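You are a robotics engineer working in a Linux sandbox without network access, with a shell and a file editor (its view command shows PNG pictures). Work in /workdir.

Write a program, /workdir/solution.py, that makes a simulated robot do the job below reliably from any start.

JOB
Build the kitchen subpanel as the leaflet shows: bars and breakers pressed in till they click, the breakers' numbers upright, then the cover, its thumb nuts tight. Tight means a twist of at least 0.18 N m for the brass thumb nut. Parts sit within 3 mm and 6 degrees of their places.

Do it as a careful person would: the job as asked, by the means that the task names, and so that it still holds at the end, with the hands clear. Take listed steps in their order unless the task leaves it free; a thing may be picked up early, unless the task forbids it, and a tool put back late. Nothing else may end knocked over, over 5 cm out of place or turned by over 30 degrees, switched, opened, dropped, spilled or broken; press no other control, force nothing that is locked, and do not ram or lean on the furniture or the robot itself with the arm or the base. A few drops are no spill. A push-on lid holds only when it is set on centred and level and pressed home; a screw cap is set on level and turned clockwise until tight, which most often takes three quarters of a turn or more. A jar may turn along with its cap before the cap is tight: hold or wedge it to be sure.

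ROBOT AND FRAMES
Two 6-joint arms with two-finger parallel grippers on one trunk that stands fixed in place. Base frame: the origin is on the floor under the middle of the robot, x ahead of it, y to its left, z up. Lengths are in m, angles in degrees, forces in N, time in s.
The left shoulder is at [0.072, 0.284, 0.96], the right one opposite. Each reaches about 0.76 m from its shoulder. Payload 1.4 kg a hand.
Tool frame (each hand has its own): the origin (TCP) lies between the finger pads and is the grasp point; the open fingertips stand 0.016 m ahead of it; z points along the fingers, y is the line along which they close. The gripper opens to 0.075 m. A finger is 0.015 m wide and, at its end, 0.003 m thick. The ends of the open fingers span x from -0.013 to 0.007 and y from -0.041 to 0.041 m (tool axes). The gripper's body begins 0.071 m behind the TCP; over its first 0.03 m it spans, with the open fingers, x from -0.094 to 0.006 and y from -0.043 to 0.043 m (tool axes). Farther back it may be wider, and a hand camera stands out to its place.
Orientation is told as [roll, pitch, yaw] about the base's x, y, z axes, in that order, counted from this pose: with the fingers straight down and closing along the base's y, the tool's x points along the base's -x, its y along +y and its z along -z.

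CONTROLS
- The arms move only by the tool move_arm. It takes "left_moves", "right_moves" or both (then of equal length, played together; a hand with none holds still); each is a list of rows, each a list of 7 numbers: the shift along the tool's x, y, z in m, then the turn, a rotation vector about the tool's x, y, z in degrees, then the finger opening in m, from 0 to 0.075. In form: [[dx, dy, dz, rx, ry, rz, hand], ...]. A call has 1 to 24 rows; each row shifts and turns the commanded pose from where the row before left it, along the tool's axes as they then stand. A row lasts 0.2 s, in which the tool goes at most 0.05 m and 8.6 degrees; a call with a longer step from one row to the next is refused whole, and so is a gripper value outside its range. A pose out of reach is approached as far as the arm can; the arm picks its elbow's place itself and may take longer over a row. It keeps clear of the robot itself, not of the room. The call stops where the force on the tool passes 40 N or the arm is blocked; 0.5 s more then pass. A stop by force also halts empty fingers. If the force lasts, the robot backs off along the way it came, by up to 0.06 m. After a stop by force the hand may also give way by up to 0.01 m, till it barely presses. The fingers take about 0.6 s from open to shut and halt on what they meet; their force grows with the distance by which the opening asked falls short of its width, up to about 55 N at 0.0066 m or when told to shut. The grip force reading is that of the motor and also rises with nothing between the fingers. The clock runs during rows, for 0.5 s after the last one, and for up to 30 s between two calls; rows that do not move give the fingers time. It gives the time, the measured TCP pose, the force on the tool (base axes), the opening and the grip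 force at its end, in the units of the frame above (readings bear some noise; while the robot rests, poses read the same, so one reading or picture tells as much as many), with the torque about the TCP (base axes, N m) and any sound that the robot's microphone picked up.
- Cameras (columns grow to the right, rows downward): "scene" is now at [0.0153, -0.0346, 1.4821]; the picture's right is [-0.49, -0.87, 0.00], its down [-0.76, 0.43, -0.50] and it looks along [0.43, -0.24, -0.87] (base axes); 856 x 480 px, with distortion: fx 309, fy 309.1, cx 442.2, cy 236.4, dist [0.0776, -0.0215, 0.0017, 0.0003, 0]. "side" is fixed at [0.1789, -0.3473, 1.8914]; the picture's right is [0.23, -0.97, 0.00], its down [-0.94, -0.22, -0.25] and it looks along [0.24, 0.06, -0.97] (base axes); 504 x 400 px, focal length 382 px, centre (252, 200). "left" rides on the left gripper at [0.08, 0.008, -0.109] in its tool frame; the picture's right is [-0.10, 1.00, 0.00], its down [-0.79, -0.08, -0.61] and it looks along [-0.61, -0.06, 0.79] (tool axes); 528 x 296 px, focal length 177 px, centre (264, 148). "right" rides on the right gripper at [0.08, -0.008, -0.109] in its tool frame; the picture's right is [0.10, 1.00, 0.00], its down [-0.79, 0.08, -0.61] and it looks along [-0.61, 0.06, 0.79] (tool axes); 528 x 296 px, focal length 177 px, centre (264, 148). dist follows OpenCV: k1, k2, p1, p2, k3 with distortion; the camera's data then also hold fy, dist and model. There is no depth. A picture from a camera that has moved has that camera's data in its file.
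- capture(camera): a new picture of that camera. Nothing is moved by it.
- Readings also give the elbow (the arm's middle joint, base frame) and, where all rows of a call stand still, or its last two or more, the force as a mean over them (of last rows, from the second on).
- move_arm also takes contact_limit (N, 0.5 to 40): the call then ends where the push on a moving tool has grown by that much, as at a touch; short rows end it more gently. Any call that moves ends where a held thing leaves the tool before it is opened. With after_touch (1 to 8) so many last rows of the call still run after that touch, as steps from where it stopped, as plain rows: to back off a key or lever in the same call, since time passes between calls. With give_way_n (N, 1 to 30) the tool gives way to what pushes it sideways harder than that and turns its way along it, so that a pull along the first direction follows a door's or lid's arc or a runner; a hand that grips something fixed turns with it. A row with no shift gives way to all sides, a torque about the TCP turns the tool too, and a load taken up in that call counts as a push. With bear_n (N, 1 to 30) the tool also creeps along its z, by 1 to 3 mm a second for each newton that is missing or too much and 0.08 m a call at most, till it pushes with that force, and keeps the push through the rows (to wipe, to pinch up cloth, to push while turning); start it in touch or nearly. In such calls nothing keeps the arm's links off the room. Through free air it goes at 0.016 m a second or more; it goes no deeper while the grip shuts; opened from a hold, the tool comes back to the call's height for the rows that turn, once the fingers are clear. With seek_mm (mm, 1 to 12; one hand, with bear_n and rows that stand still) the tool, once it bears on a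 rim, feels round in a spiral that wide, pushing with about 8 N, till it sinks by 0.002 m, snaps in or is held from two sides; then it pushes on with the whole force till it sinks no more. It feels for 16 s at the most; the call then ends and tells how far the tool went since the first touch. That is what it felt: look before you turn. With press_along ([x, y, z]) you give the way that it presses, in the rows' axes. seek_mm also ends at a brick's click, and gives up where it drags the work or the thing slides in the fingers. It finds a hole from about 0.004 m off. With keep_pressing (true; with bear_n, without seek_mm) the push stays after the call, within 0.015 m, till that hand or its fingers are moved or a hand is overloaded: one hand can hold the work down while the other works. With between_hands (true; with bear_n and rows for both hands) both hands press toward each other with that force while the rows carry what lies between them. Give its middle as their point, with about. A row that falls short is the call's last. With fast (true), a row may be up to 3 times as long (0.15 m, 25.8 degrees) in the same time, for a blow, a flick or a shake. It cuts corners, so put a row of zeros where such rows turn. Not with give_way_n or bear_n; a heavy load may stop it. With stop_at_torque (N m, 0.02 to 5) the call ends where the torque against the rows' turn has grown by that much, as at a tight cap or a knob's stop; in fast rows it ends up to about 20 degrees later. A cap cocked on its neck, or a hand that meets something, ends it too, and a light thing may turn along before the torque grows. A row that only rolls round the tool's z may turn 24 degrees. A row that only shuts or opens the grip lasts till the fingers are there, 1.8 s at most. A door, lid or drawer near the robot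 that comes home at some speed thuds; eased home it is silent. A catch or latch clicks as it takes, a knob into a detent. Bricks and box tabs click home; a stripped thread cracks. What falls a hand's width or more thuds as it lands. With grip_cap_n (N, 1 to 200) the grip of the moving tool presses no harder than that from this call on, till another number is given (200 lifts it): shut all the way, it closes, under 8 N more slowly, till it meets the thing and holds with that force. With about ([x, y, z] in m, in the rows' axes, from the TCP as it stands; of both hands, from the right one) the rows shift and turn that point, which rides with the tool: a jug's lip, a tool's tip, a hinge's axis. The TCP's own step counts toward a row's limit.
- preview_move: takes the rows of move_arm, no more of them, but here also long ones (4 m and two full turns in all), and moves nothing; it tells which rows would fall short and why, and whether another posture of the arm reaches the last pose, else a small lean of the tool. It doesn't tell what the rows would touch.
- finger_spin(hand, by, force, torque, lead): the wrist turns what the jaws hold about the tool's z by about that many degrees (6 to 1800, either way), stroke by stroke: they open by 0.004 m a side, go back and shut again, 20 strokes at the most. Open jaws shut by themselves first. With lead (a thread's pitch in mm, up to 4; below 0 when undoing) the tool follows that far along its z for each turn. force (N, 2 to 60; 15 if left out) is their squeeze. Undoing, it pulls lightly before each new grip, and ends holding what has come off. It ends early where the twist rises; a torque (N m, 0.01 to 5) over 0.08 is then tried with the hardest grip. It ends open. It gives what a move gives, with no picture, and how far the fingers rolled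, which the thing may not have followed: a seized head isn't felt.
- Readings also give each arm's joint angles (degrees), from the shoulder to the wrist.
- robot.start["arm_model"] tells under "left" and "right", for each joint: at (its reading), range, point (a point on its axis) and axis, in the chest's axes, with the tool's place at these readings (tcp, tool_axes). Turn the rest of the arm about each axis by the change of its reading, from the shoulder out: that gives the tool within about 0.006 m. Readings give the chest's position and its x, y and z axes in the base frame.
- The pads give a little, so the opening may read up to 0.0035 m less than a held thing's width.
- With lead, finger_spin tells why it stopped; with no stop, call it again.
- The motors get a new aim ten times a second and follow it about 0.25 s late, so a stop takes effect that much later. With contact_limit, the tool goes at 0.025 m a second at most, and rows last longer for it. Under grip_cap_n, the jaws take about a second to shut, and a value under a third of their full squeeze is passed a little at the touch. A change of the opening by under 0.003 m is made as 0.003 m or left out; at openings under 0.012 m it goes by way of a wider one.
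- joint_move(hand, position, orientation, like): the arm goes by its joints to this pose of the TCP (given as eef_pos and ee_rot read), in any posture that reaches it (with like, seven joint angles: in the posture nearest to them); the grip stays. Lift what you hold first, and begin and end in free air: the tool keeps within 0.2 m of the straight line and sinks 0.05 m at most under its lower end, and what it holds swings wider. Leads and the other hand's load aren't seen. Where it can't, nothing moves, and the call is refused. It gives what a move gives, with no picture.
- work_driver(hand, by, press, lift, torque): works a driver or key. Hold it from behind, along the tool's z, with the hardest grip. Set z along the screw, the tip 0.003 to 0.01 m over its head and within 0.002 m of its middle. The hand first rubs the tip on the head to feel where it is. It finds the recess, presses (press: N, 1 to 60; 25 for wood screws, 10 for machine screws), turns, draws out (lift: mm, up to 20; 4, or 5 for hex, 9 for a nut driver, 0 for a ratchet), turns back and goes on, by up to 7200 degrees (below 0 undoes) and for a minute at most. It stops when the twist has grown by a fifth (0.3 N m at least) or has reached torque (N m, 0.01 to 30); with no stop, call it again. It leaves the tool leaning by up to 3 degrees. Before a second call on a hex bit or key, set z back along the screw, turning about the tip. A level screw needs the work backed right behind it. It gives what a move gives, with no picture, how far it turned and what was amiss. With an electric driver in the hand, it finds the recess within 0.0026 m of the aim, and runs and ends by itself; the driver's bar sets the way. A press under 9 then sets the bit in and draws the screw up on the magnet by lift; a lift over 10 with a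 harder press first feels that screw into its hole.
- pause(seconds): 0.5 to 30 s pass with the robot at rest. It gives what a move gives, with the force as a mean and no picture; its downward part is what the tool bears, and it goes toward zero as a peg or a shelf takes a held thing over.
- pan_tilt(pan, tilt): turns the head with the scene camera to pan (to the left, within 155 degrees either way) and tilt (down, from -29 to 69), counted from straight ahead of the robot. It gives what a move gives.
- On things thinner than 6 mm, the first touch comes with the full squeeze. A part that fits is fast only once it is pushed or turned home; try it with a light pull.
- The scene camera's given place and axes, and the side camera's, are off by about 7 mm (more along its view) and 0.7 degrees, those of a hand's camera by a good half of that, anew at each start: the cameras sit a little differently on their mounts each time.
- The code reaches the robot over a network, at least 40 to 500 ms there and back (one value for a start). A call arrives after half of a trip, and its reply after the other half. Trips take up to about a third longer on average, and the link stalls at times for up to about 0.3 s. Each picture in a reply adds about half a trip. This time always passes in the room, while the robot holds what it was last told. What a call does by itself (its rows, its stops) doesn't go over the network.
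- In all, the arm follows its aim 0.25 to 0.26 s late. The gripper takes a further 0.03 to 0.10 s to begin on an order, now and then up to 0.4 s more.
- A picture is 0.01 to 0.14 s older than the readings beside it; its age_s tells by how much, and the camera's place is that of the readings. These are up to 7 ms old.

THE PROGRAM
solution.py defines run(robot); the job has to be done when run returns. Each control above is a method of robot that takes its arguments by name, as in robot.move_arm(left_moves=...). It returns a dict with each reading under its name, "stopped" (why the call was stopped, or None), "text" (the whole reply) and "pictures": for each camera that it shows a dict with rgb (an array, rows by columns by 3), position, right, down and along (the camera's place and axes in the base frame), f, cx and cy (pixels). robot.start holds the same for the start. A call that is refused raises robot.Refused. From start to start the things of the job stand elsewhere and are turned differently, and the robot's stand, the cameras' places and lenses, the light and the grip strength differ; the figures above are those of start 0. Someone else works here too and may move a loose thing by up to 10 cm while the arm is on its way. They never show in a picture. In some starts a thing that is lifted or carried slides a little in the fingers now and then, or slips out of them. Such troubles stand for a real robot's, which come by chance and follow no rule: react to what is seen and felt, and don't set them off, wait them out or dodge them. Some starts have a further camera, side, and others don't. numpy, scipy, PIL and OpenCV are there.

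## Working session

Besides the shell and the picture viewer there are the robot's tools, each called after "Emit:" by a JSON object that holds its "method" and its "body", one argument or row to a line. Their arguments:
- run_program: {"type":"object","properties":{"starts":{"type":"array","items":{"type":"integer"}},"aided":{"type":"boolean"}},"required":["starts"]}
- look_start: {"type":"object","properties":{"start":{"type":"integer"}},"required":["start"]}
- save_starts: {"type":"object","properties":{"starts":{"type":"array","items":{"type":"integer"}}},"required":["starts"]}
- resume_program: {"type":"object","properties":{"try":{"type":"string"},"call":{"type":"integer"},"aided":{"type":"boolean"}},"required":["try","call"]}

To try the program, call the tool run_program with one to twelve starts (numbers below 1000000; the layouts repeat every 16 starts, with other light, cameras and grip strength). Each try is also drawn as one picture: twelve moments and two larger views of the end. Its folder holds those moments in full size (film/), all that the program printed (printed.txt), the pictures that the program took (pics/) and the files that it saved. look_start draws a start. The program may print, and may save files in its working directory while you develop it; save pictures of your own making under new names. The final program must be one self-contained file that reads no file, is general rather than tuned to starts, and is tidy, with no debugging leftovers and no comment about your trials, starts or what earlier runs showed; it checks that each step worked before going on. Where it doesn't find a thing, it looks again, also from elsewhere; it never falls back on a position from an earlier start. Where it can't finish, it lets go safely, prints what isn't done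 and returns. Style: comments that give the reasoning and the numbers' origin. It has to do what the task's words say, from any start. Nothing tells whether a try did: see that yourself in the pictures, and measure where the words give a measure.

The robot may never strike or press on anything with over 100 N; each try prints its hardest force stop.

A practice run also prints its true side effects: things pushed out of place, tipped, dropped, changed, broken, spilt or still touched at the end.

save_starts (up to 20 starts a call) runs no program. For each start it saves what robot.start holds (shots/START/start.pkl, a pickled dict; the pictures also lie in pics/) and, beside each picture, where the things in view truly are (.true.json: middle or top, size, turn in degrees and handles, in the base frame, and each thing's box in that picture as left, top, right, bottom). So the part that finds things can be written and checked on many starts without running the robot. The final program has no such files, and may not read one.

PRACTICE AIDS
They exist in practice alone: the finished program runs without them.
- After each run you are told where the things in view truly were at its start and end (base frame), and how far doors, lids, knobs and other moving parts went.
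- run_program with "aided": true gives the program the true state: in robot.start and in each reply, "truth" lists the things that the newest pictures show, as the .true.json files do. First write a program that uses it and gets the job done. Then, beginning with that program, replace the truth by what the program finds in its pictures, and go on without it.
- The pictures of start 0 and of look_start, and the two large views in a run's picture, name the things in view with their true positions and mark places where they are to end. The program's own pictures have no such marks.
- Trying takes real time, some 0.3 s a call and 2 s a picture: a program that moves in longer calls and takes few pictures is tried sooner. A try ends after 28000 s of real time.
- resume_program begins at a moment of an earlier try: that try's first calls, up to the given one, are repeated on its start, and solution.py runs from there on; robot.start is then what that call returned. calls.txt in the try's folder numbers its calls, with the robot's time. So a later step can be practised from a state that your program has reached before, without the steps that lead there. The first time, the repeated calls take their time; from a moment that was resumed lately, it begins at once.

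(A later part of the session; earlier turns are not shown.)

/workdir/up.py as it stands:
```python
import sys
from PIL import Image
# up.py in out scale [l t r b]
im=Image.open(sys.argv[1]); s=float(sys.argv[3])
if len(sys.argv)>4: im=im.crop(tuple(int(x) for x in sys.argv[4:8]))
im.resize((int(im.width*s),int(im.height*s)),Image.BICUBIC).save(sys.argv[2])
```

View /workdir/v/side0.png

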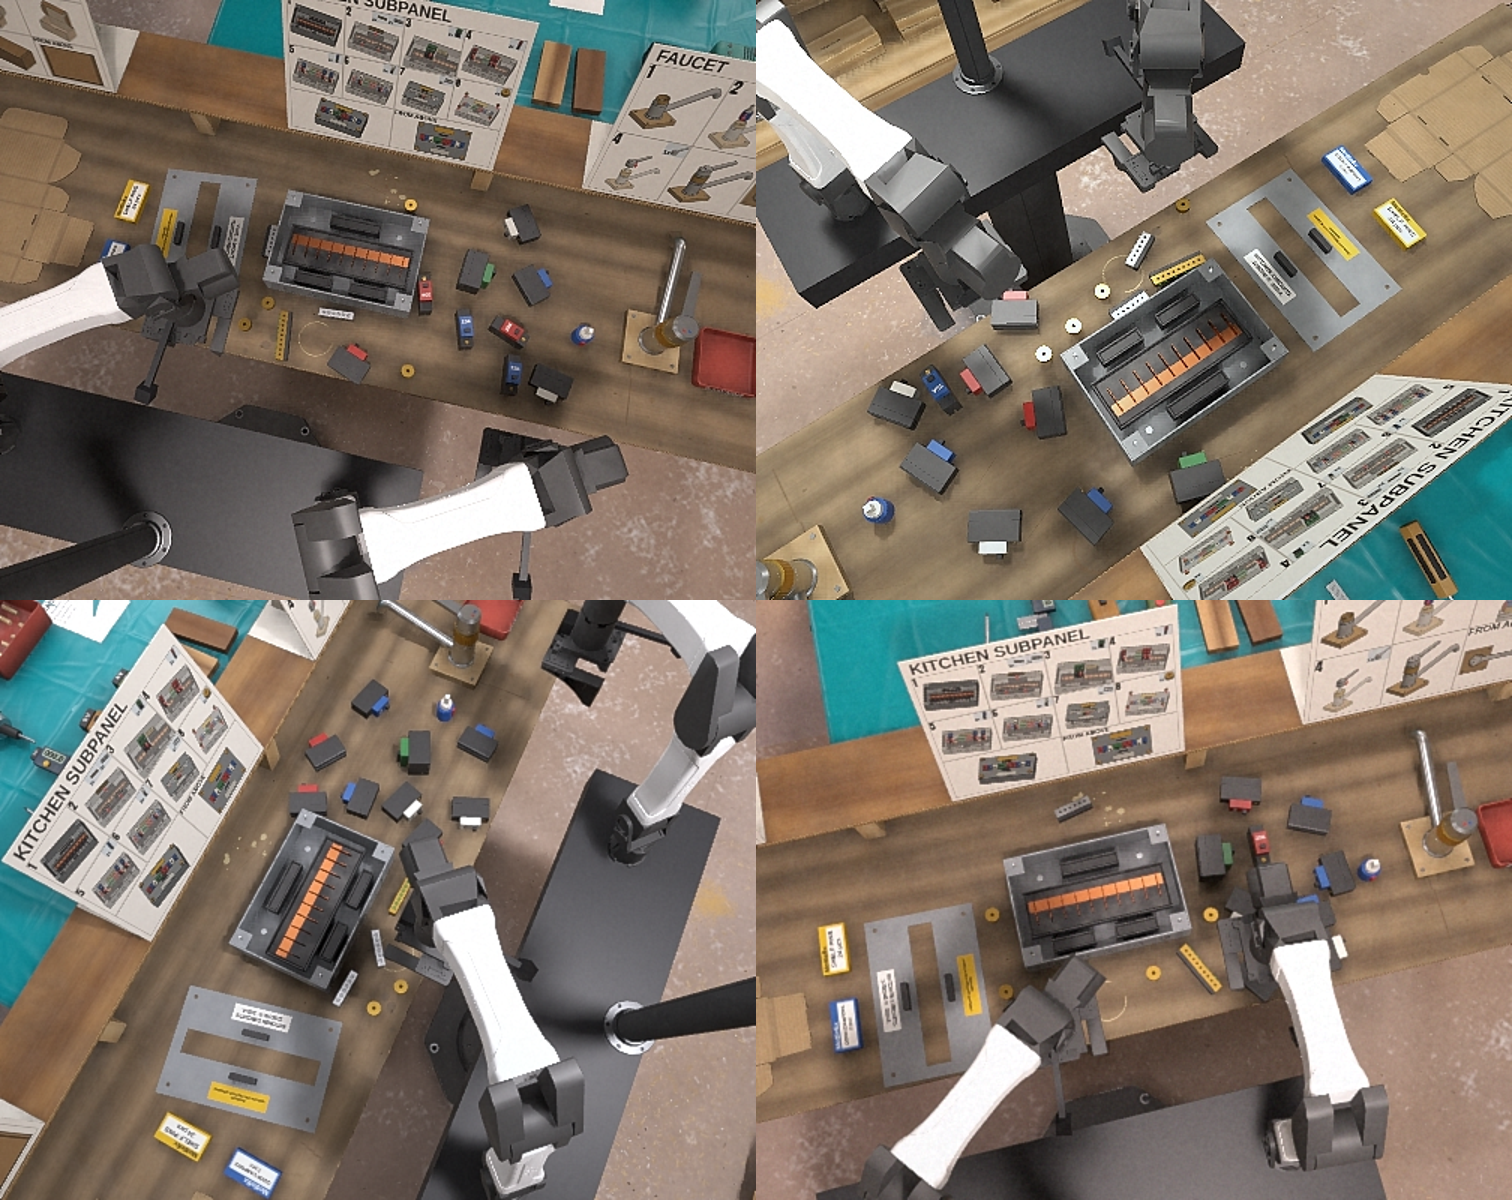

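View /workdir/v/side1.png

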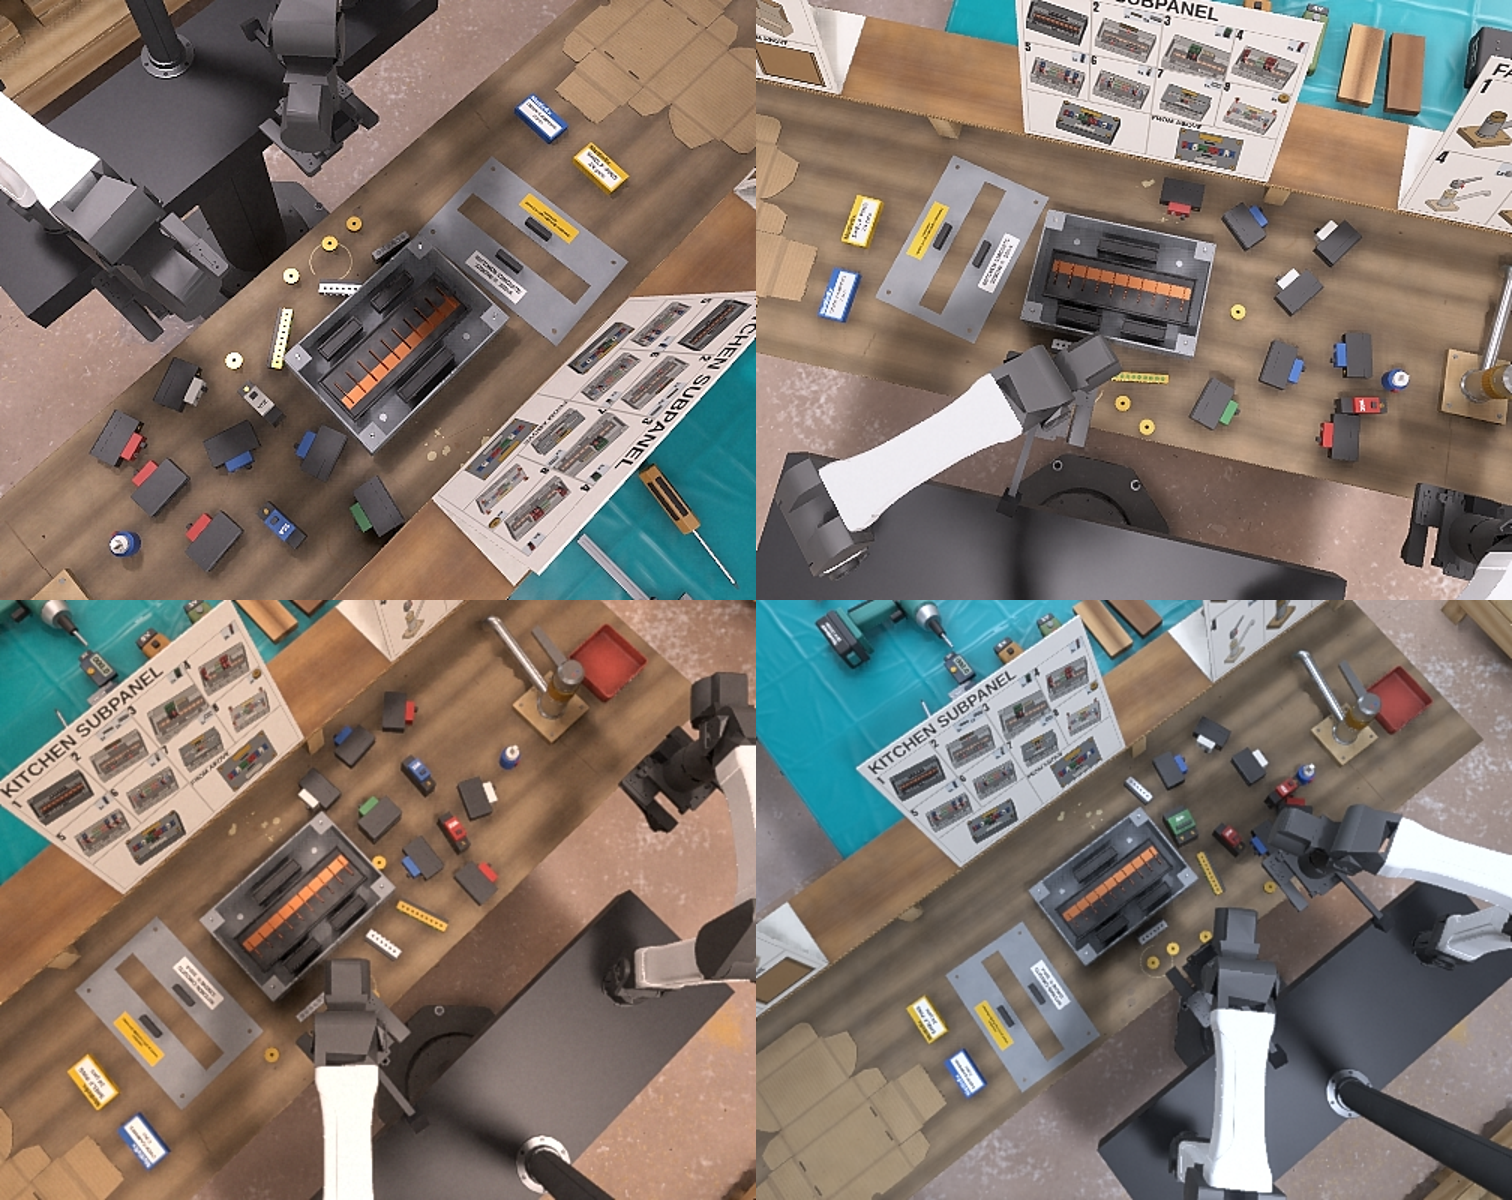

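View /workdir/v/side2.png

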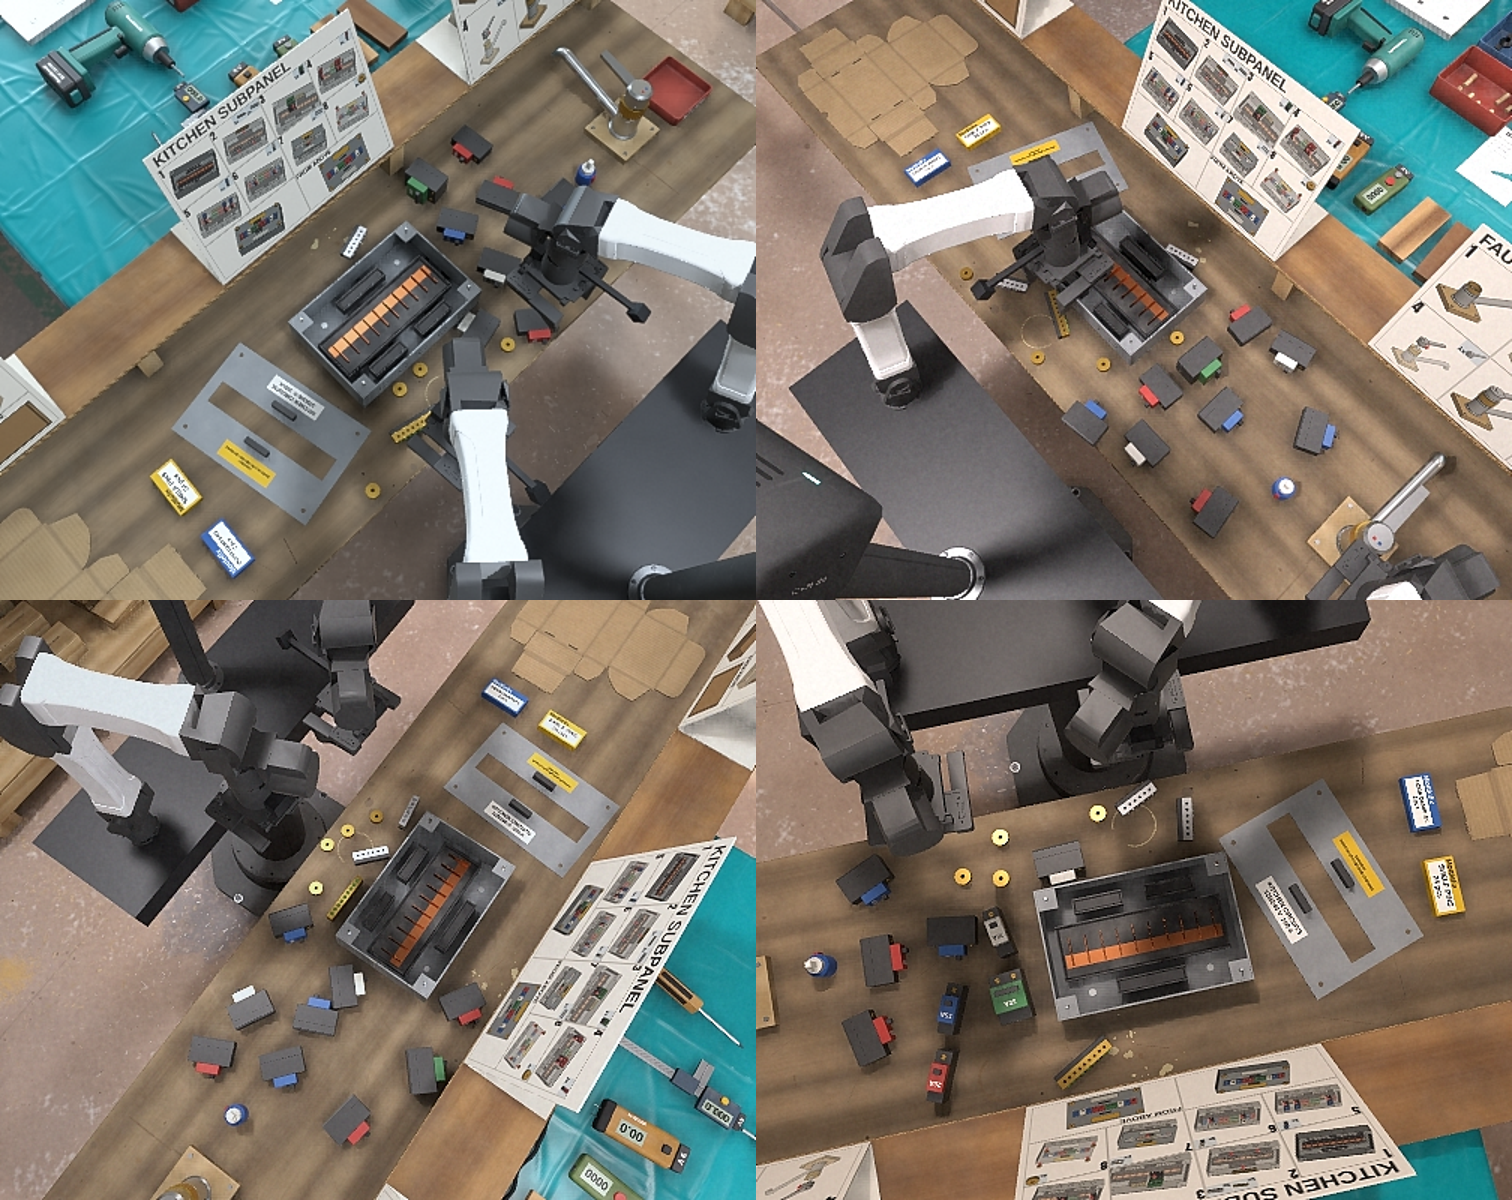

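View /workdir/v/side3.png

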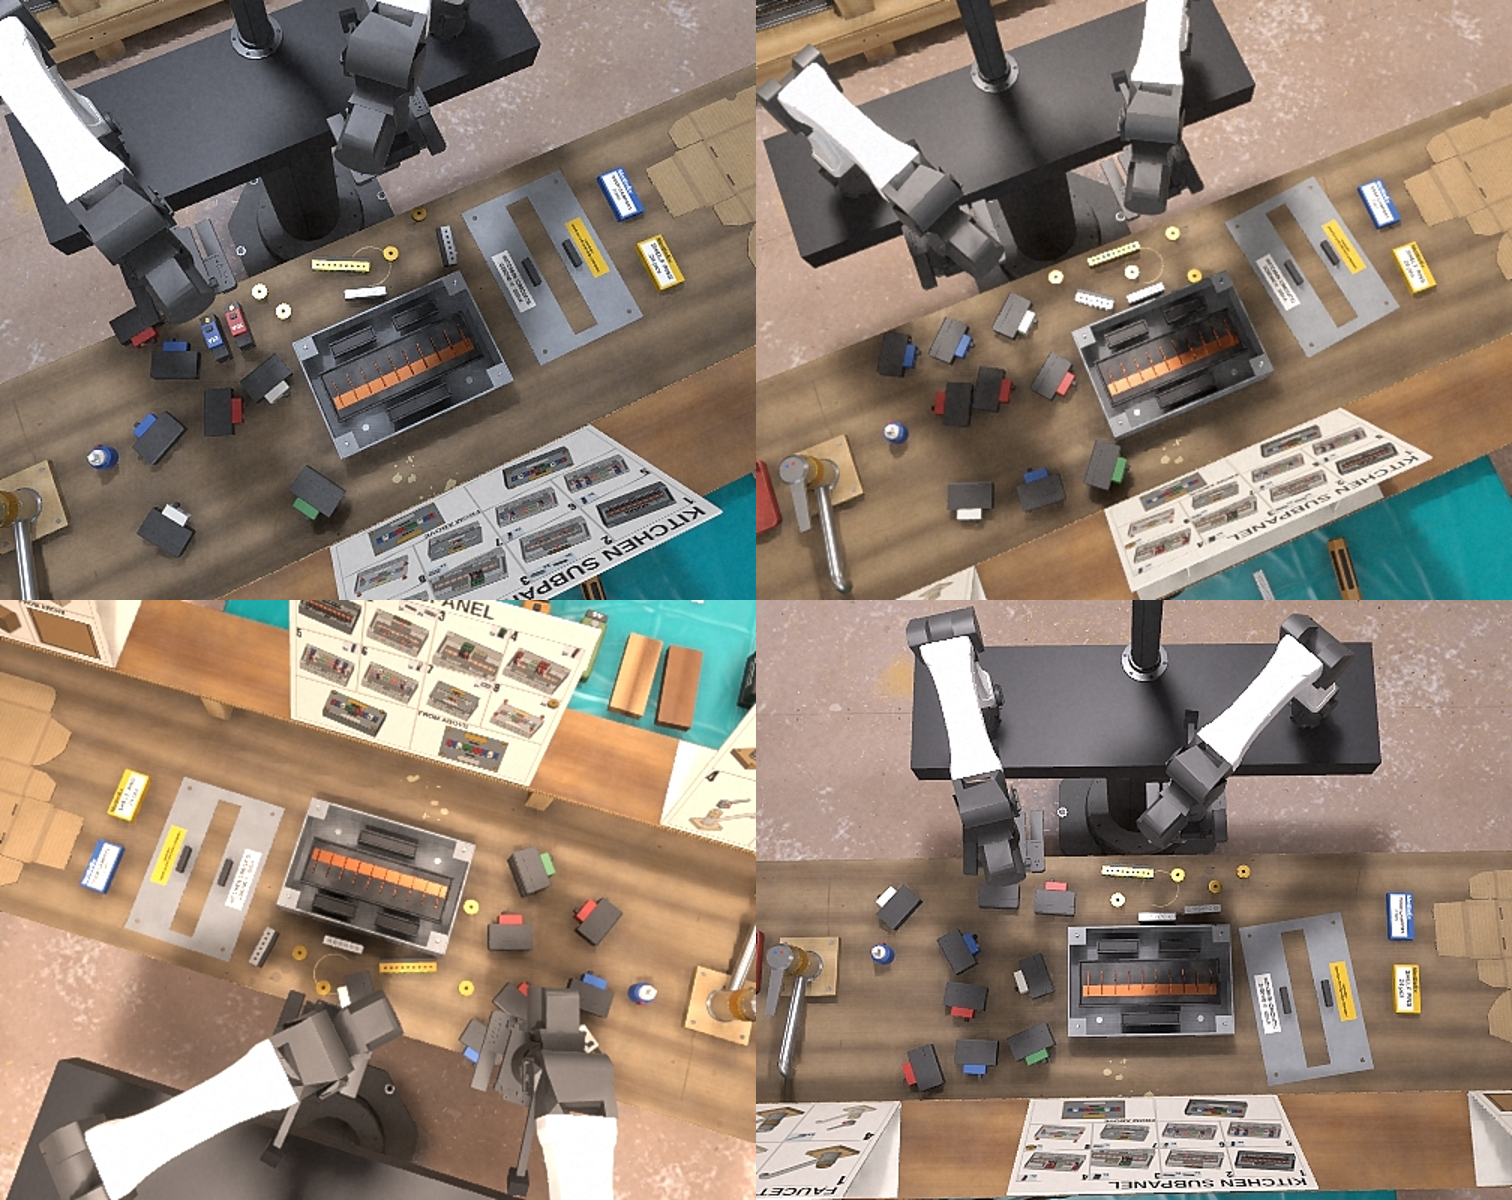

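Emit:
{"method": "look_start", "body": {
  "start": 15
}}

```text
t: 0.0
left_eef_pos: [0.2667, 0.0527, 0.9802]
left_ee_rot: [-0.6, 0.1, -0.2]
left_ft_force: [1.1, -0.3, 0.4]
left_torque: [-0.01, 0.06, 0.01]
left_gripper_width: 0.075
left_gripper_force: 0.0
left_joint angles: [44.3, 17.3, 0.0, 84.5, 77.8, 89.5, 44.2]
left_elbow: [0.1312, 0.231, 1.212]
right_eef_pos: [0.3155, -0.2364, 0.9795]
right_ee_rot: [0.3, 0.0, -0.1]
right_ft_force: [0.7, 0.1, -0.1]
right_torque: [0.02, -0.04, -0.02]
right_gripper_width: 0.075
right_gripper_force: 0.1
right_joint angles: [11.8, 7.3, 0.0, 96.9, 75.7, 89.7, 11.9]
right_elbow: [0.112, -0.2892, 1.222]
chest position: [0.0001, -0.0001, 0.96]
chest axes: [[1.0, -0.0004, 0.0], [0.0004, 1.0, 0.0], [0.0, 0.0, 1.0]]
head pan, tilt: [-3.9, 58.3]
pictures: runs/002_start15/pics/000_scene.png, runs/002_start15/pics/000_right.png, runs/002_start15/pics/000_left.png, runs/002_start15/pics/000_side.png
```

```bash
cd /workdir; python3 up.py runs/002_start15/pics/000_scene.png v/a.png 2; ls runs runs/*
```

```text
runs:
002_start15

runs/002_start15:
pics
```

View /workdir/v/a.png

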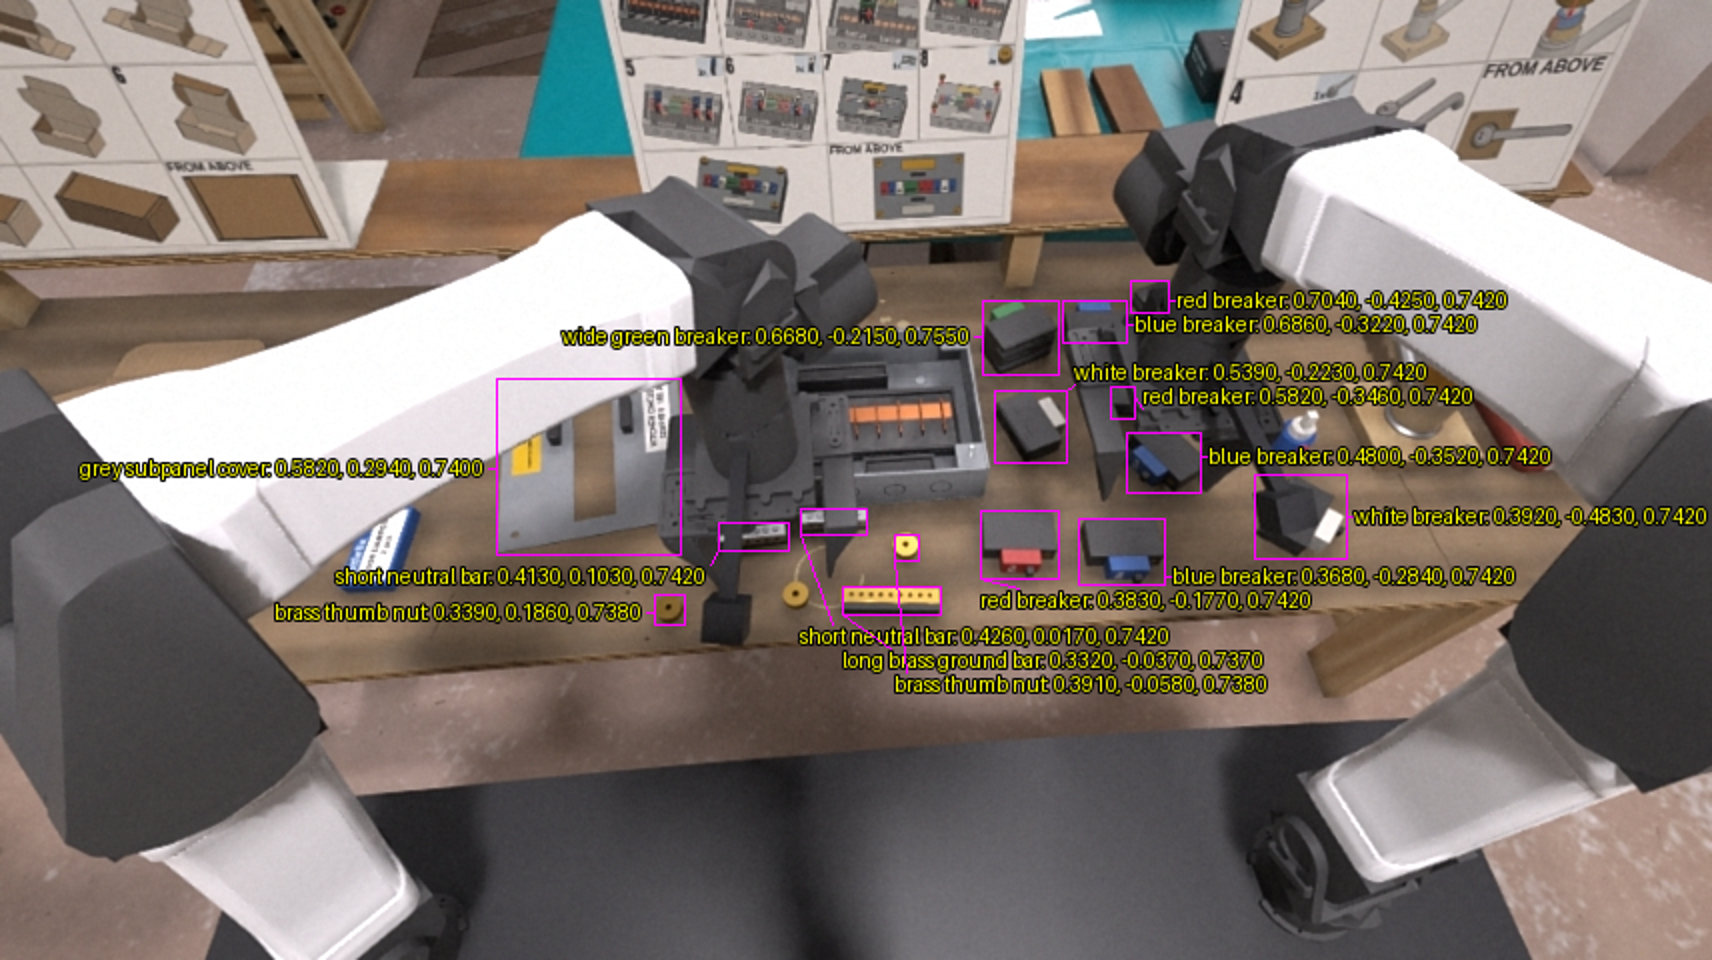

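```bash
mkdir -p /workdir/src && cd /workdir && cat > t_kin.py <<'E'
import pickle, numpy as np
from scipy.spatial.transform import Rotation as Rot
np.set_printoptions(precision=4,suppress=True,linewidth=160)
def fk(m,q):
    R=np.eye(3);p=np.zeros(3);P=[];A=[]
    for a,pt,at,qi in zip(m['axis'],m['point'],m['at'],q):
        a=np.array(a);pt=np.array(pt)
        P.append(R@pt+p);A.append(R@a)
        if np.linalg.norm(a)<.5: continue
        Ri=Rot.from_rotvec(a/np.linalg.norm(a)*np.radians(qi-at)).as_matrix()
        p=R@(pt-Ri@pt)+p;R=R@Ri
    return np.array(P),np.array(A),R@np.array(m['tcp'])+p,R@np.array(m['tool_axes']).T
for s in (0,1,9):
  d=pickle.load(open(f'shots/{s}/start.pkl','rb'))
  for h in ('left','right'):
    P,A,t,R=fk(d['arm_model'][h],[0,0,0,90,90,90,0])
    print(s,h);print(np.c_[P,A]) if s==0 else None;print(t,R.T.ravel())
for s in range(16):
  d=pickle.load(open(f'shots/{s}/start.pkl','rb'))
  p=d['pictures']
  print(s,d['head pan, tilt'],d['chest position'],p['scene']['position'],p['scene']['f'],p['scene']['cx'],p['scene']['cy'],p['scene']['dist'],p['scene']['rgb'].shape,p['left']['f'],p['left']['rgb'].shape,p['right']['f'],'dist' in p['left'],d['left_eef_pos'],d['right_eef_pos'])
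E
python3 t_kin.py
```

```text
0 left
[[ 0.06    0.3    -0.0409  0.      0.     -1.    ]
 [ 0.08    0.3     0.      0.      1.      0.    ]
 [ 0.08    0.3     0.      0.      0.      0.    ]
 [ 0.08    0.3     0.264   0.      1.      0.    ]
 [ 0.325   0.3     0.324   0.      1.      0.    ]
 [ 0.3645  0.3     0.25    1.     -0.     -0.    ]
 [ 0.325   0.3     0.2147  0.      0.      1.    ]]
[0.281  0.3    0.0837] [-1.      0.      0.0001  0.      1.     -0.     -0.     -0.     -1.    ]
0 right
[[ 0.06   -0.3    -0.0409  0.      0.      1.    ]
 [ 0.08   -0.3    -0.     -0.0001  1.      0.    ]
 [ 0.08   -0.3    -0.      0.      0.      0.    ]
 [ 0.08   -0.3     0.264  -0.0001  1.      0.    ]
 [ 0.325  -0.3     0.324  -0.0001  1.      0.    ]
 [ 0.3645 -0.3     0.2501 -0.9999 -0.0001 -0.0001]
 [ 0.325  -0.3     0.2147  0.0001 -0.     -1.    ]]
[ 0.281  -0.3     0.0837] [-1.     -0.     -0.0001  0.      1.     -0.      0.0001 -0.     -1.    ]
1 left
[0.281  0.3    0.0837] [-1.     -0.     -0.     -0.      1.      0.0001  0.0001  0.0001 -1.    ]
1 right
[ 0.281  -0.3     0.0837] [-1.     -0.     -0.      0.0001  1.      0.0001  0.      0.0001 -1.    ]
9 left
[0.281  0.3    0.0837] [-1.     -0.      0.     -0.      1.     -0.     -0.0001 -0.     -1.    ]
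9 right
[ 0.2811 -0.3     0.0837] [-1.  0. -0.  0.  1.  0.  0. -0. -1.]
0 [-29.5, 60.3] [0.0001, 0.0001, 0.96] [ 0.0153 -0.0346  1.4821] 309.0 442.2 236.4 [ 0.0776 -0.0215  0.0017  0.0003  0.    ] (480, 856, 3) 177.0 (296, 528, 3) 177.0 False [0.2711, -0.0278, 0.9819] [0.1591, -0.5411, 1.0037]
1 [-0.7, 59.9] [0.0001, -0.0002, 0.9599] [ 0.0248 -0.0009  1.4826] 343.9 442.2 236.4 [ 0.0776 -0.0215  0.0017  0.0003  0.    ] (480, 856, 3) 177.0 (296, 528, 3) 177.0 False [0.3163, 0.1015, 0.9801] [0.3309, -0.2139, 0.9793]
2 [-9.4, 60.4] [0.0002, -0.0, 0.96] [ 0.0233 -0.0115  1.482 ] 317.4 442.2 236.4 [ 0.0776 -0.0215  0.0017  0.0003  0.    ] (480, 856, 3) 177.0 (296, 528, 3) 177.0 False [0.2712, 0.0391, 0.9801] [0.2302, -0.4959, 1.0069]
3 [-10.3, 51.1] [0.0001, 0.0, 0.96] [ 0.0338 -0.0145  1.4943] 309.4 442.2 236.4 [ 0.0776 -0.0215  0.0017  0.0003  0.    ] (480, 856, 3) 177.0 (296, 528, 3) 177.0 False [0.2738, 0.0052, 0.9801] [0.3093, -0.3146, 0.9792]
4 [-9.6, 58.3] [-0.0001, -0.0001, 0.9601] [ 0.0258 -0.0122  1.4846] 386.2 442.2 236.4 [ 0.0776 -0.0215  0.0017  0.0003  0.    ] (480, 856, 3) 177.0 (296, 528, 3) 177.0 False [0.2719, 0.0313, 0.9798] [0.3042, -0.2529, 1.0132]
5 [-3.6, 55.8] [-0.0, 0.0002, 0.9601] [ 0.0297 -0.0047  1.4879] 368.7 442.2 236.4 [ 0.0776 -0.0215  0.0017  0.0003  0.    ] (480, 856, 3) 177.0 (296, 528, 3) 177.0 False [0.2723, 0.0343, 0.9803] [0.2241, -0.5066, 0.9782]
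6 [12.8, 65.3] [-0.0001, 0.0001, 0.9598] [0.0161 0.0142 1.4763] 333.0 442.2 236.4 [ 0.0776 -0.0215  0.0017  0.0003  0.    ] (480, 856, 3) 177.0 (296, 528, 3) 177.0 False [0.2626, 0.0713, 0.98] [0.2248, -0.4992, 1.0059]
7 [13.9, 62.7] [-0.0002, 0.0001, 0.96] [0.0193 0.0162 1.4793] 341.0 442.2 236.4 [ 0.0776 -0.0215  0.0017  0.0003  0.    ] (480, 856, 3) 177.0 (296, 528, 3) 177.0 False [0.2561, 0.0954, 1.0074] [0.2952, -0.1554, 0.9791]
8 [-13.9, 52.8] [-0.0002, 0.0001, 0.9602] [ 0.0309 -0.0191  1.4919] 285.5 442.2 236.4 [ 0.0776 -0.0215  0.0017  0.0003  0.    ] (480, 856, 3) 177.0 (296, 528, 3) 177.0 False [0.2637, 0.0716, 0.9798] [0.339, -0.2017, 0.9795]
9 [17.0, 63.4] [-0.0, -0.0001, 0.96] [0.0175 0.0195 1.4785] 301.2 442.2 236.4 [ 0.0776 -0.0215  0.0017  0.0003  0.    ] (480, 856, 3) 177.0 (296, 528, 3) 177.0 False [0.3302, 0.2185, 0.9795] [0.2933, -0.41, 0.9751]
10 [-9.9, 57.4] [-0.0002, -0.0, 0.9601] [ 0.0273 -0.0128  1.485 ] 366.2 442.2 236.4 [ 0.0776 -0.0215  0.0017  0.0003  0.    ] (480, 856, 3) 177.0 (296, 528, 3) 177.0 False [0.2722, 0.0279, 0.98] [0.2675, -0.1984, 1.0329]
11 [3.5, 58.0] [0.0001, 0.0001, 0.9598] [0.0271 0.0044 1.485 ] 292.3 442.2 236.4 [ 0.0776 -0.0215  0.0017  0.0003  0.    ] (480, 856, 3) 177.0 (296, 528, 3) 177.0 False [0.2699, 0.0441, 0.98] [0.3123, -0.2387, 0.9792]
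12 [-4.0, 59.3] [-0.0001, 0.0002, 0.9601] [ 0.0254 -0.005   1.4833] 385.3 442.2 236.4 [ 0.0776 -0.0215  0.0017  0.0003  0.    ] (480, 856, 3) 177.0 (296, 528, 3) 177.0 False [0.2612, 0.0763, 1.0165] [0.3157, -0.2362, 0.9794]
13 [12.5, 61.8] [0.0002, -0.0001, 0.9601] [0.0207 0.0148 1.4802] 304.9 442.2 236.4 [ 0.0776 -0.0215  0.0017  0.0003  0.    ] (480, 856, 3) 177.0 (296, 528, 3) 177.0 False [0.3023, 0.1398, 1.0211] [0.2923, -0.1598, 1.0228]
14 [-8.1, 51.7] [0.0, -0.0002, 0.9599] [ 0.0337 -0.0114  1.4935] 295.1 442.2 236.4 [ 0.0776 -0.0215  0.0017  0.0003  0.    ] (480, 856, 3) 177.0 (296, 528, 3) 177.0 False [0.2719, 0.0331, 0.9805] [0.3276, -0.2198, 0.9795]
15 [-3.9, 58.3] [0.0001, -0.0001, 0.96] [ 0.0267 -0.0049  1.4846] 385.5 442.2 236.4 [ 0.0776 -0.0215  0.0017  0.0003  0.    ] (480, 856, 3) 177.0 (296, 528, 3) 177.0 False [0.2667, 0.0527, 0.9802] [0.3155, -0.2364, 0.9795]
```

```bash
cd /workdir && cat > src/kin.py <<'E'
import numpy as np
import cv2
from scipy.spatial.transform import Rotation

rad = np.radians


def rot(axis, angle):
    """Rotation matrix (or a stack of them) about axis 0, 1 or 2."""
    angle = np.asarray(angle, float)
    R = np.zeros(angle.shape + (3, 3))
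    i, j = (axis + 1) % 3, (axis + 2) % 3
    R[..., axis, axis] = 1
    R[..., i, i] = R[..., j, j] = np.cos(angle)
    R[..., j, i] = np.sin(angle)
    R[..., i, j] = -np.sin(angle)
    return R


def pose(p=(0, 0, 0), R=None):
    p = np.asarray(p, float)
    R = np.eye(3) if R is None else np.asarray(R, float)
    T = np.zeros(np.broadcast_shapes(p.shape[:-1], R.shape[:-2]) + (4, 4))
    T[..., :3, :3], T[..., :3, 3], T[..., 3, 3] = R, p, 1
    return T


def inv(T):
    Rt = np.swapaxes(T[..., :3, :3], -1, -2)
    return pose(-(Rt @ T[..., :3, 3:])[..., 0], Rt)


def apply(T, P):
    return np.asarray(P, float) @ np.swapaxes(T[..., :3, :3], -1, -2) + (T[:3, 3] if T.ndim == 2 else T[..., None, :3, 3])


def expm(v):
    return cv2.Rodrigues(np.asarray(v, float))[0]


def logm(R):
    return Rotation.from_matrix(R).as_rotvec()


def twist(v):
    return pose(v[:3], expm(v[3:6]))


DOWN = np.diag([-1.0, 1.0, -1.0])
BASE = {"left": np.array([0.06, 0.3, 0.96]), "right": np.array([0.06, -0.3, 0.96])}
SHOULDER, UPPER, FORE, WRIST, HAND, CRANK = 0.02, 0.264, (0.245, 0.06), 0.074, 0.1663, 0.044
LOW = rad([-148, -88, -88, -178, -88, -118])
HIGH = rad([148, 118, 85, -2, 88, 118])


def joints_of(hand, reading):
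    q = np.asarray(reading, float)
    s = 1 if hand == "right" else -1
    return rad([s * q[0], q[1], q[3] - 90, q[4] - 90, -s * (q[5] - 90), -s * q[6]])


def chain(hand, a):
    """Frames of the six joints and of the tool."""
    a = np.asarray(a, float)
    steps = [(BASE[hand], 2), ((SHOULDER, 0, 0), 1), ((0, 0, UPPER), 1), ((FORE[0], 0, FORE[1]), 1),
             ((0, 0, -WRIST), 0), ((0, 0, 0), 2)]
    T, out = np.eye(4), []
    for k, (p, axis) in enumerate(steps):
        T = T @ pose(p, rot(axis, a[..., k]))
        out.append(T)
    return out + [T @ pose((-CRANK, 0, -HAND), DOWN)]


def forward(hand, a):
    return chain(hand, a)[-1]


def inverse(hand, T):
    """Joint angles for tool poses, and the reach left over in m (below 0: out of reach)."""
    R = T[..., :3, :3] @ DOWN
    W = T[..., :3, 3] + R @ np.array([CRANK, 0, HAND]) - BASE[hand]
    a1 = np.arctan2(W[..., 1], W[..., 0])
    M = rot(2, -a1) @ R
    a5 = -np.arcsin(np.clip(M[..., 1, 2], -1, 1))
    phi = np.arctan2(M[..., 0, 2], M[..., 2, 2])
    a6 = np.arctan2(M[..., 1, 0], M[..., 1, 1])
    r = np.hypot(W[..., 0], W[..., 1]) - SHOULDER + WRIST * np.sin(phi)
    z = W[..., 2] + WRIST * np.cos(phi)
    fore, d = np.hypot(*FORE), np.hypot(r, z)
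    bend = np.arccos(np.clip((d * d - UPPER ** 2 - fore ** 2) / (2 * UPPER * fore), -1, 1))
    a2 = np.arctan2(r, z) - np.arctan2(fore * np.sin(bend), UPPER + fore * np.cos(bend))
    a3 = bend - np.arctan2(*FORE)
    return np.stack([a1, a2, a3, phi - a2 - a3, a5, a6], -1), UPPER + fore - d


def tool_pose(reply, hand):
    R = Rotation.from_euler("xyz", reply[hand + "_ee_rot"], degrees=True).as_matrix() @ DOWN
    return pose(reply[hand + "_eef_pos"], R)
E
cat > t_kin.py <<'E'
import pickle, sys
sys.path.insert(0,'src')
from kin import *
np.set_printoptions(precision=4,suppress=True,linewidth=160)
for s in (0,1,9):
  d=pickle.load(open(f'shots/{s}/start.pkl','rb'))
  for h in ('left','right'):
    a=joints_of(h,d[h+'_joint angles']);T=forward(h,a);T2=tool_pose(d,h)
    print(np.degrees(a),(T-T2)[:3,3],np.degrees(logm(T[:3,:3].T@T2[:3,:3])),np.degrees(inverse(h,T)[0]-a))
    p=d['pictures'][h];C=pose(p['position'],np.c_[p['right'],p['down'],p['along']])
    print((inv(T2)@C)[:3].ravel())
E
python3 t_kin.py
cat > solution.py <<'E'
import os, sys, time
def run(robot):
    print(os.getcwd(), os.listdir('.'), sys.version)
    print([a for a in dir(robot) if not a.startswith('__')])
    try: print(os.listdir('/workdir'))
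    except Exception as e: print(e)
    t=time.time()
    r=robot.move_arm(right_moves=[[0,0,0,0,0,0,0.075]])
    print(time.time()-t, r.keys(), r['text'], list(r['pictures']))
    for i in range(3):
        r=robot.move_arm(right_moves=[[0,0,0,0,0,0,0.075]]); print(r['t'],r['right_eef_pos'],r['right_ee_rot'])
    for i in range(3):
        r=robot.move_arm(right_moves=[[-0.04,0,0,0,0,0,0.075]]); print(r['t'],r['right_eef_pos'],r['right_ee_rot'],r['right_ft_force'])
    for i in range(3):
        r=robot.move_arm(right_moves=[[0,0,0,0,0,0,0.075]]); print(r['t'],r['right_eef_pos'],r['right_ee_rot'])
    for i in range(6):
        r=robot.move_arm(right_moves=[[0,0,0.002,0,0,0,0.075]]); print(r['t'],r['right_eef_pos'],r['right_ee_rot'],r['right_ft_force'])
    for i in range(6):
        r=robot.move_arm(right_moves=[[0,0,-0.002,0,0,0,0.075]]); print(r['t'],r['right_eef_pos'],r['right_ee_rot'],r['right_ft_force'])
    for i in range(6):
        r=robot.move_arm(right_moves=[[0,0.002,0,0,0,0,0.075]]); print(r['t'],r['right_eef_pos'],r['right_ee_rot'],r['right_ft_force'])
    t=time.time()
    r=robot.capture(camera='right'); print(time.time()-t,r['text'], r.keys())
    t=time.time()
    r=robot.capture(camera='scene'); print(time.time()-t)
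    r=robot.preview_move(right_moves=[[-0.4,0,0,0,0,0,0.075]]); print(r)
    r=robot.pan_tilt(pan=0,tilt=35); print(r['text'],list(r['pictures']))
    r=robot.capture(camera='scene')
    print(robot.start.get('truth'))
    open('test.txt','w').write('x')
E
```

```text
[-52.   33.2 -28.8  -4.9  -0.4  51.7] [-0.0002 -0.0001 -0.0003] [ 0.0597 -0.004  -0.0017] [ 0. -0.  0. -0.  0.  0.]
[-0.0958 -0.7872 -0.6092  0.0794  0.9954 -0.0759 -0.0586  0.008  -0.0002 -0.612   0.7909 -0.1094]
[-59.3   1.5   7.7  -9.7  -0.1  59. ] [-0.0002  0.     -0.0002] [ 0.0199 -0.0282  0.0005] [ 0. -0.  0. -0. -0. -0.]
[ 0.0986 -0.7871 -0.6088  0.0802  0.9951  0.078   0.0604 -0.0085 -0.0001 -0.6118  0.791  -0.108 ]
[-33.3  19.5  -8.3 -11.2  -0.4  33. ] [ 0.      0.0001 -0.0001] [-0.0355 -0.0179 -0.0005] [-0. -0.  0. -0. -0. -0.]
[-0.0983 -0.7861 -0.6103  0.08    0.9952 -0.0768 -0.0612  0.0084  0.0012 -0.6134  0.7898 -0.1096]
[ 15.1  11.8   1.7 -13.6   0.4 -15.1] [ 0.0002  0.0001 -0.    ] [ 0.0122 -0.0077  0.0003] [-0.  0.  0. -0. -0.  0.]
[ 0.0964 -0.7859 -0.6108  0.0794  0.9953  0.0763  0.0589 -0.0081  0.0003 -0.6136  0.7896 -0.1085]
[-14.7  11.2   2.3 -13.7   0.3  14.6] [-0.0002  0.0001  0.0001] [-0.0601 -0.0308 -0.0002] [ 0.  0. -0.  0. -0.  0.]
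[-0.0965 -0.7874 -0.609   0.0796  0.9954 -0.076  -0.0593  0.0071  0.0003 -0.6119  0.791  -0.1097]
[-21.3   6.    9.5 -15.2  -0.7  21.1] [ 0.     -0.0002 -0.0001] [-0.0451 -0.0319 -0.0004] [-0. -0.  0. -0. -0.  0.]
[ 0.0991 -0.7869 -0.6089  0.0804  0.9951  0.0782  0.0608 -0.0083 -0.0001 -0.612   0.7908 -0.1079]
```

Emit:
{"method": "run_program", "body": {
  "starts": [15],
  "aided": true
}}

```text
start 15: the program ran to its end; ended at 31 s after 33 calls; force stops 0; side effects: none; picture: runs/003_start15/film.png
truly, at the start (base frame, m): grey subpanel cover middle [0.582, 0.294, 0.74], turned 8.0 degrees; red breaker middle [0.704, -0.425, 0.742], turned 110.0 degrees; blue breaker middle [0.48, -0.352, 0.742], turned -61.0 degrees; white breaker middle [0.539, -0.223, 0.742], turned 109.0 degrees; wide green breaker middle [0.668, -0.215, 0.755], turned -157.0 degrees; red breaker middle [0.383, -0.177, 0.742], turned -5.0 degrees; red breaker middle [0.582, -0.346, 0.742], turned 171.0 degrees; blue breaker middle [0.368, -0.284, 0.742], turned -3.0 degrees; white breaker middle [0.392, -0.483, 0.742], turned 49.0 degrees; blue breaker middle [0.686, -0.322, 0.742], turned 176.0 degrees; short neutral bar middle [0.413, 0.103, 0.742], turned -87.0 degrees; short neutral bar middle [0.426, 0.017, 0.742], turned -91.0 degrees; long brass ground bar middle [0.332, -0.037, 0.737], turned 85.0 degrees; brass thumb nut middle [0.368, 0.131, 0.738], turned -152.0 degrees; brass thumb nut middle [0.339, 0.186, 0.738], turned -59.0 degrees; brass thumb nut middle [0.391, -0.058, 0.738], turned -131.0 degrees
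truly, at the end (base frame, m): grey subpanel cover middle [0.582, 0.294, 0.74], turned 8.0 degrees; red breaker middle [0.704, -0.425, 0.742], turned 110.0 degrees; blue breaker middle [0.48, -0.352, 0.742], turned -61.0 degrees; white breaker middle [0.539, -0.223, 0.742], turned 109.0 degrees; wide green breaker middle [0.668, -0.215, 0.755], turned -157.0 degrees; red breaker middle [0.383, -0.177, 0.742], turned -5.0 degrees; red breaker middle [0.582, -0.346, 0.742], turned 171.0 degrees; blue breaker middle [0.368, -0.284, 0.742], turned -3.0 degrees; white breaker middle [0.392, -0.483, 0.742], turned 49.0 degrees; blue breaker middle [0.686, -0.322, 0.742], turned 176.0 degrees; short neutral bar middle [0.413, 0.103, 0.742], turned -87.0 degrees; short neutral bar middle [0.426, 0.017, 0.742], turned -91.0 degrees; long brass ground bar middle [0.332, -0.037, 0.737], turned 85.0 degrees; brass thumb nut middle [0.368, 0.131, 0.738], turned -152.0 degrees; brass thumb nut middle [0.339, 0.186, 0.738], turned -59.0 degrees; brass thumb nut middle [0.391, -0.058, 0.738], turned -131.0 degrees
 -0.27, 1.1731]
chest position: [0.0001, -0.0001, 0.96]
chest axes: [[1.0, 0.0, 0.0], [0.0, 1.0, 0.0], [0.0, 0.0, 1.0]]
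head pan, tilt: [0.0, 35.1] []
[{'name': 'grey subpanel cover', 'centre': [0.582, 0.294, 0.74], 'size': [0.3, 0.2, 0.02], 'yaw': 8.0, 'tilt': 0, 'foot_top_z': [0.73, 0.75]}, {'name': 'red breaker', 'centre': [0.704, -0.425, 0.742], 'size': [0.025, 0.076, 0.069], 'yaw': 110.0, 'tilt': 90, 'foot_top_z': [0.73, 0.755]}, {'name': 'blue breaker', 'centre': [0.48, -0.352, 0.742], 'size': [0.025, 0.076, 0.069], 'yaw': -61.0, 'tilt': 90, 'foot_top_z': [0.73, 0.755]}, {'name': 'white breaker', 'centre': [0.539, -0.223, 0.742], 'size': [0.025, 0.076, 0.069], 'yaw': 109.0, 'tilt': 90, 'foot_top_z': [0.73, 0.755]}, {'name': 'wide green breaker', 'centre': [0.668, -0.215, 0.755], 'size': [0.05, 0.076, 0.069], 'yaw': -157.0, 'tilt': 90, 'foot_top_z': [0.73, 0.78]}, {'name': 'red breaker', 'centre': [0.383, -0.177, 0.742], 'size': [0.025, 0.076, 0.069], 'yaw': -5.0, 'tilt': 90, 'foot_top_z': [0.73, 0.755]}, {'name': 'red breaker', 'centre': [0.582, -0.346, 0.742], 'size': [0.025, 0.076, 0.069], 'yaw': 171.0, 'tilt': 90, 'foot_top_z': [0.73, 0.755]}, {'name': 'blue breaker', 'centre': [0.368, -0.284, 0.742], 'size': [0.025, 0.076, 0.069], 'yaw': -3.0, 'tilt': 90, 'foot_top_z': [0.73, 0.755]}, {'name': 'white breaker', 'centre': [0.392, -0.483, 0.742], 'size': [0.025, 0.076, 0.069], 'yaw': 49.0, 'tilt': 90, 'foot_top_z': [0.73, 0.755]}, {'name': 'blue breaker', 'centre': [0.686, -0.322, 0.742], 'size': [0.025, 0.076, 0.069], 'yaw': 176.0, 'tilt': 90, 'foot_top_z': [0.73, 0.755]}, {'name': 'short neutral bar', 'centre': [0.413, 0.103, 0.742], 'size': [0.07, 0.014, 0.024], 'yaw': -87.0, 'tilt': 0, 'foot_top_z': [0.73, 0.754]}, {'name': 'short neutral bar', 'centre': [0.426, 0.017, 0.742], 'size': [0.07, 0.014, 0.024], 'yaw': -91.0, 'tilt': 0, 'foot_top_z': [0.73, 0.754]}, {'name': 'long brass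 ground bar', 'centre': [0.332, -0.037, 0.737], 'size': [0.1, 0.014, 0.024], 'yaw': 85.0, 'tilt': 90, 'foot_top_z': [0.73, 0.744]}, {'name': 'brass thumb nut', 'centre': [0.368, 0.131, 0.738], 'size': [0.026, 0.026, 0.015], 'yaw': -152.0, 'tilt': 0, 'foot_top_z': [0.73, 0.745]}, {'name': 'brass thumb nut', 'centre': [0.339, 0.186, 0.738], 'size': [0.026, 0.026, 0.015], 'yaw': -59.0, 'tilt': 0, 'foot_top_z': [0.73, 0.745]}, {'name': 'brass thumb nut', 'centre': [0.391, -0.058, 0.738], 'size': [0.026, 0.026, 0.015], 'yaw': -131.0, 'tilt': 0, 'foot_top_z': [0.73, 0.745]}]
```

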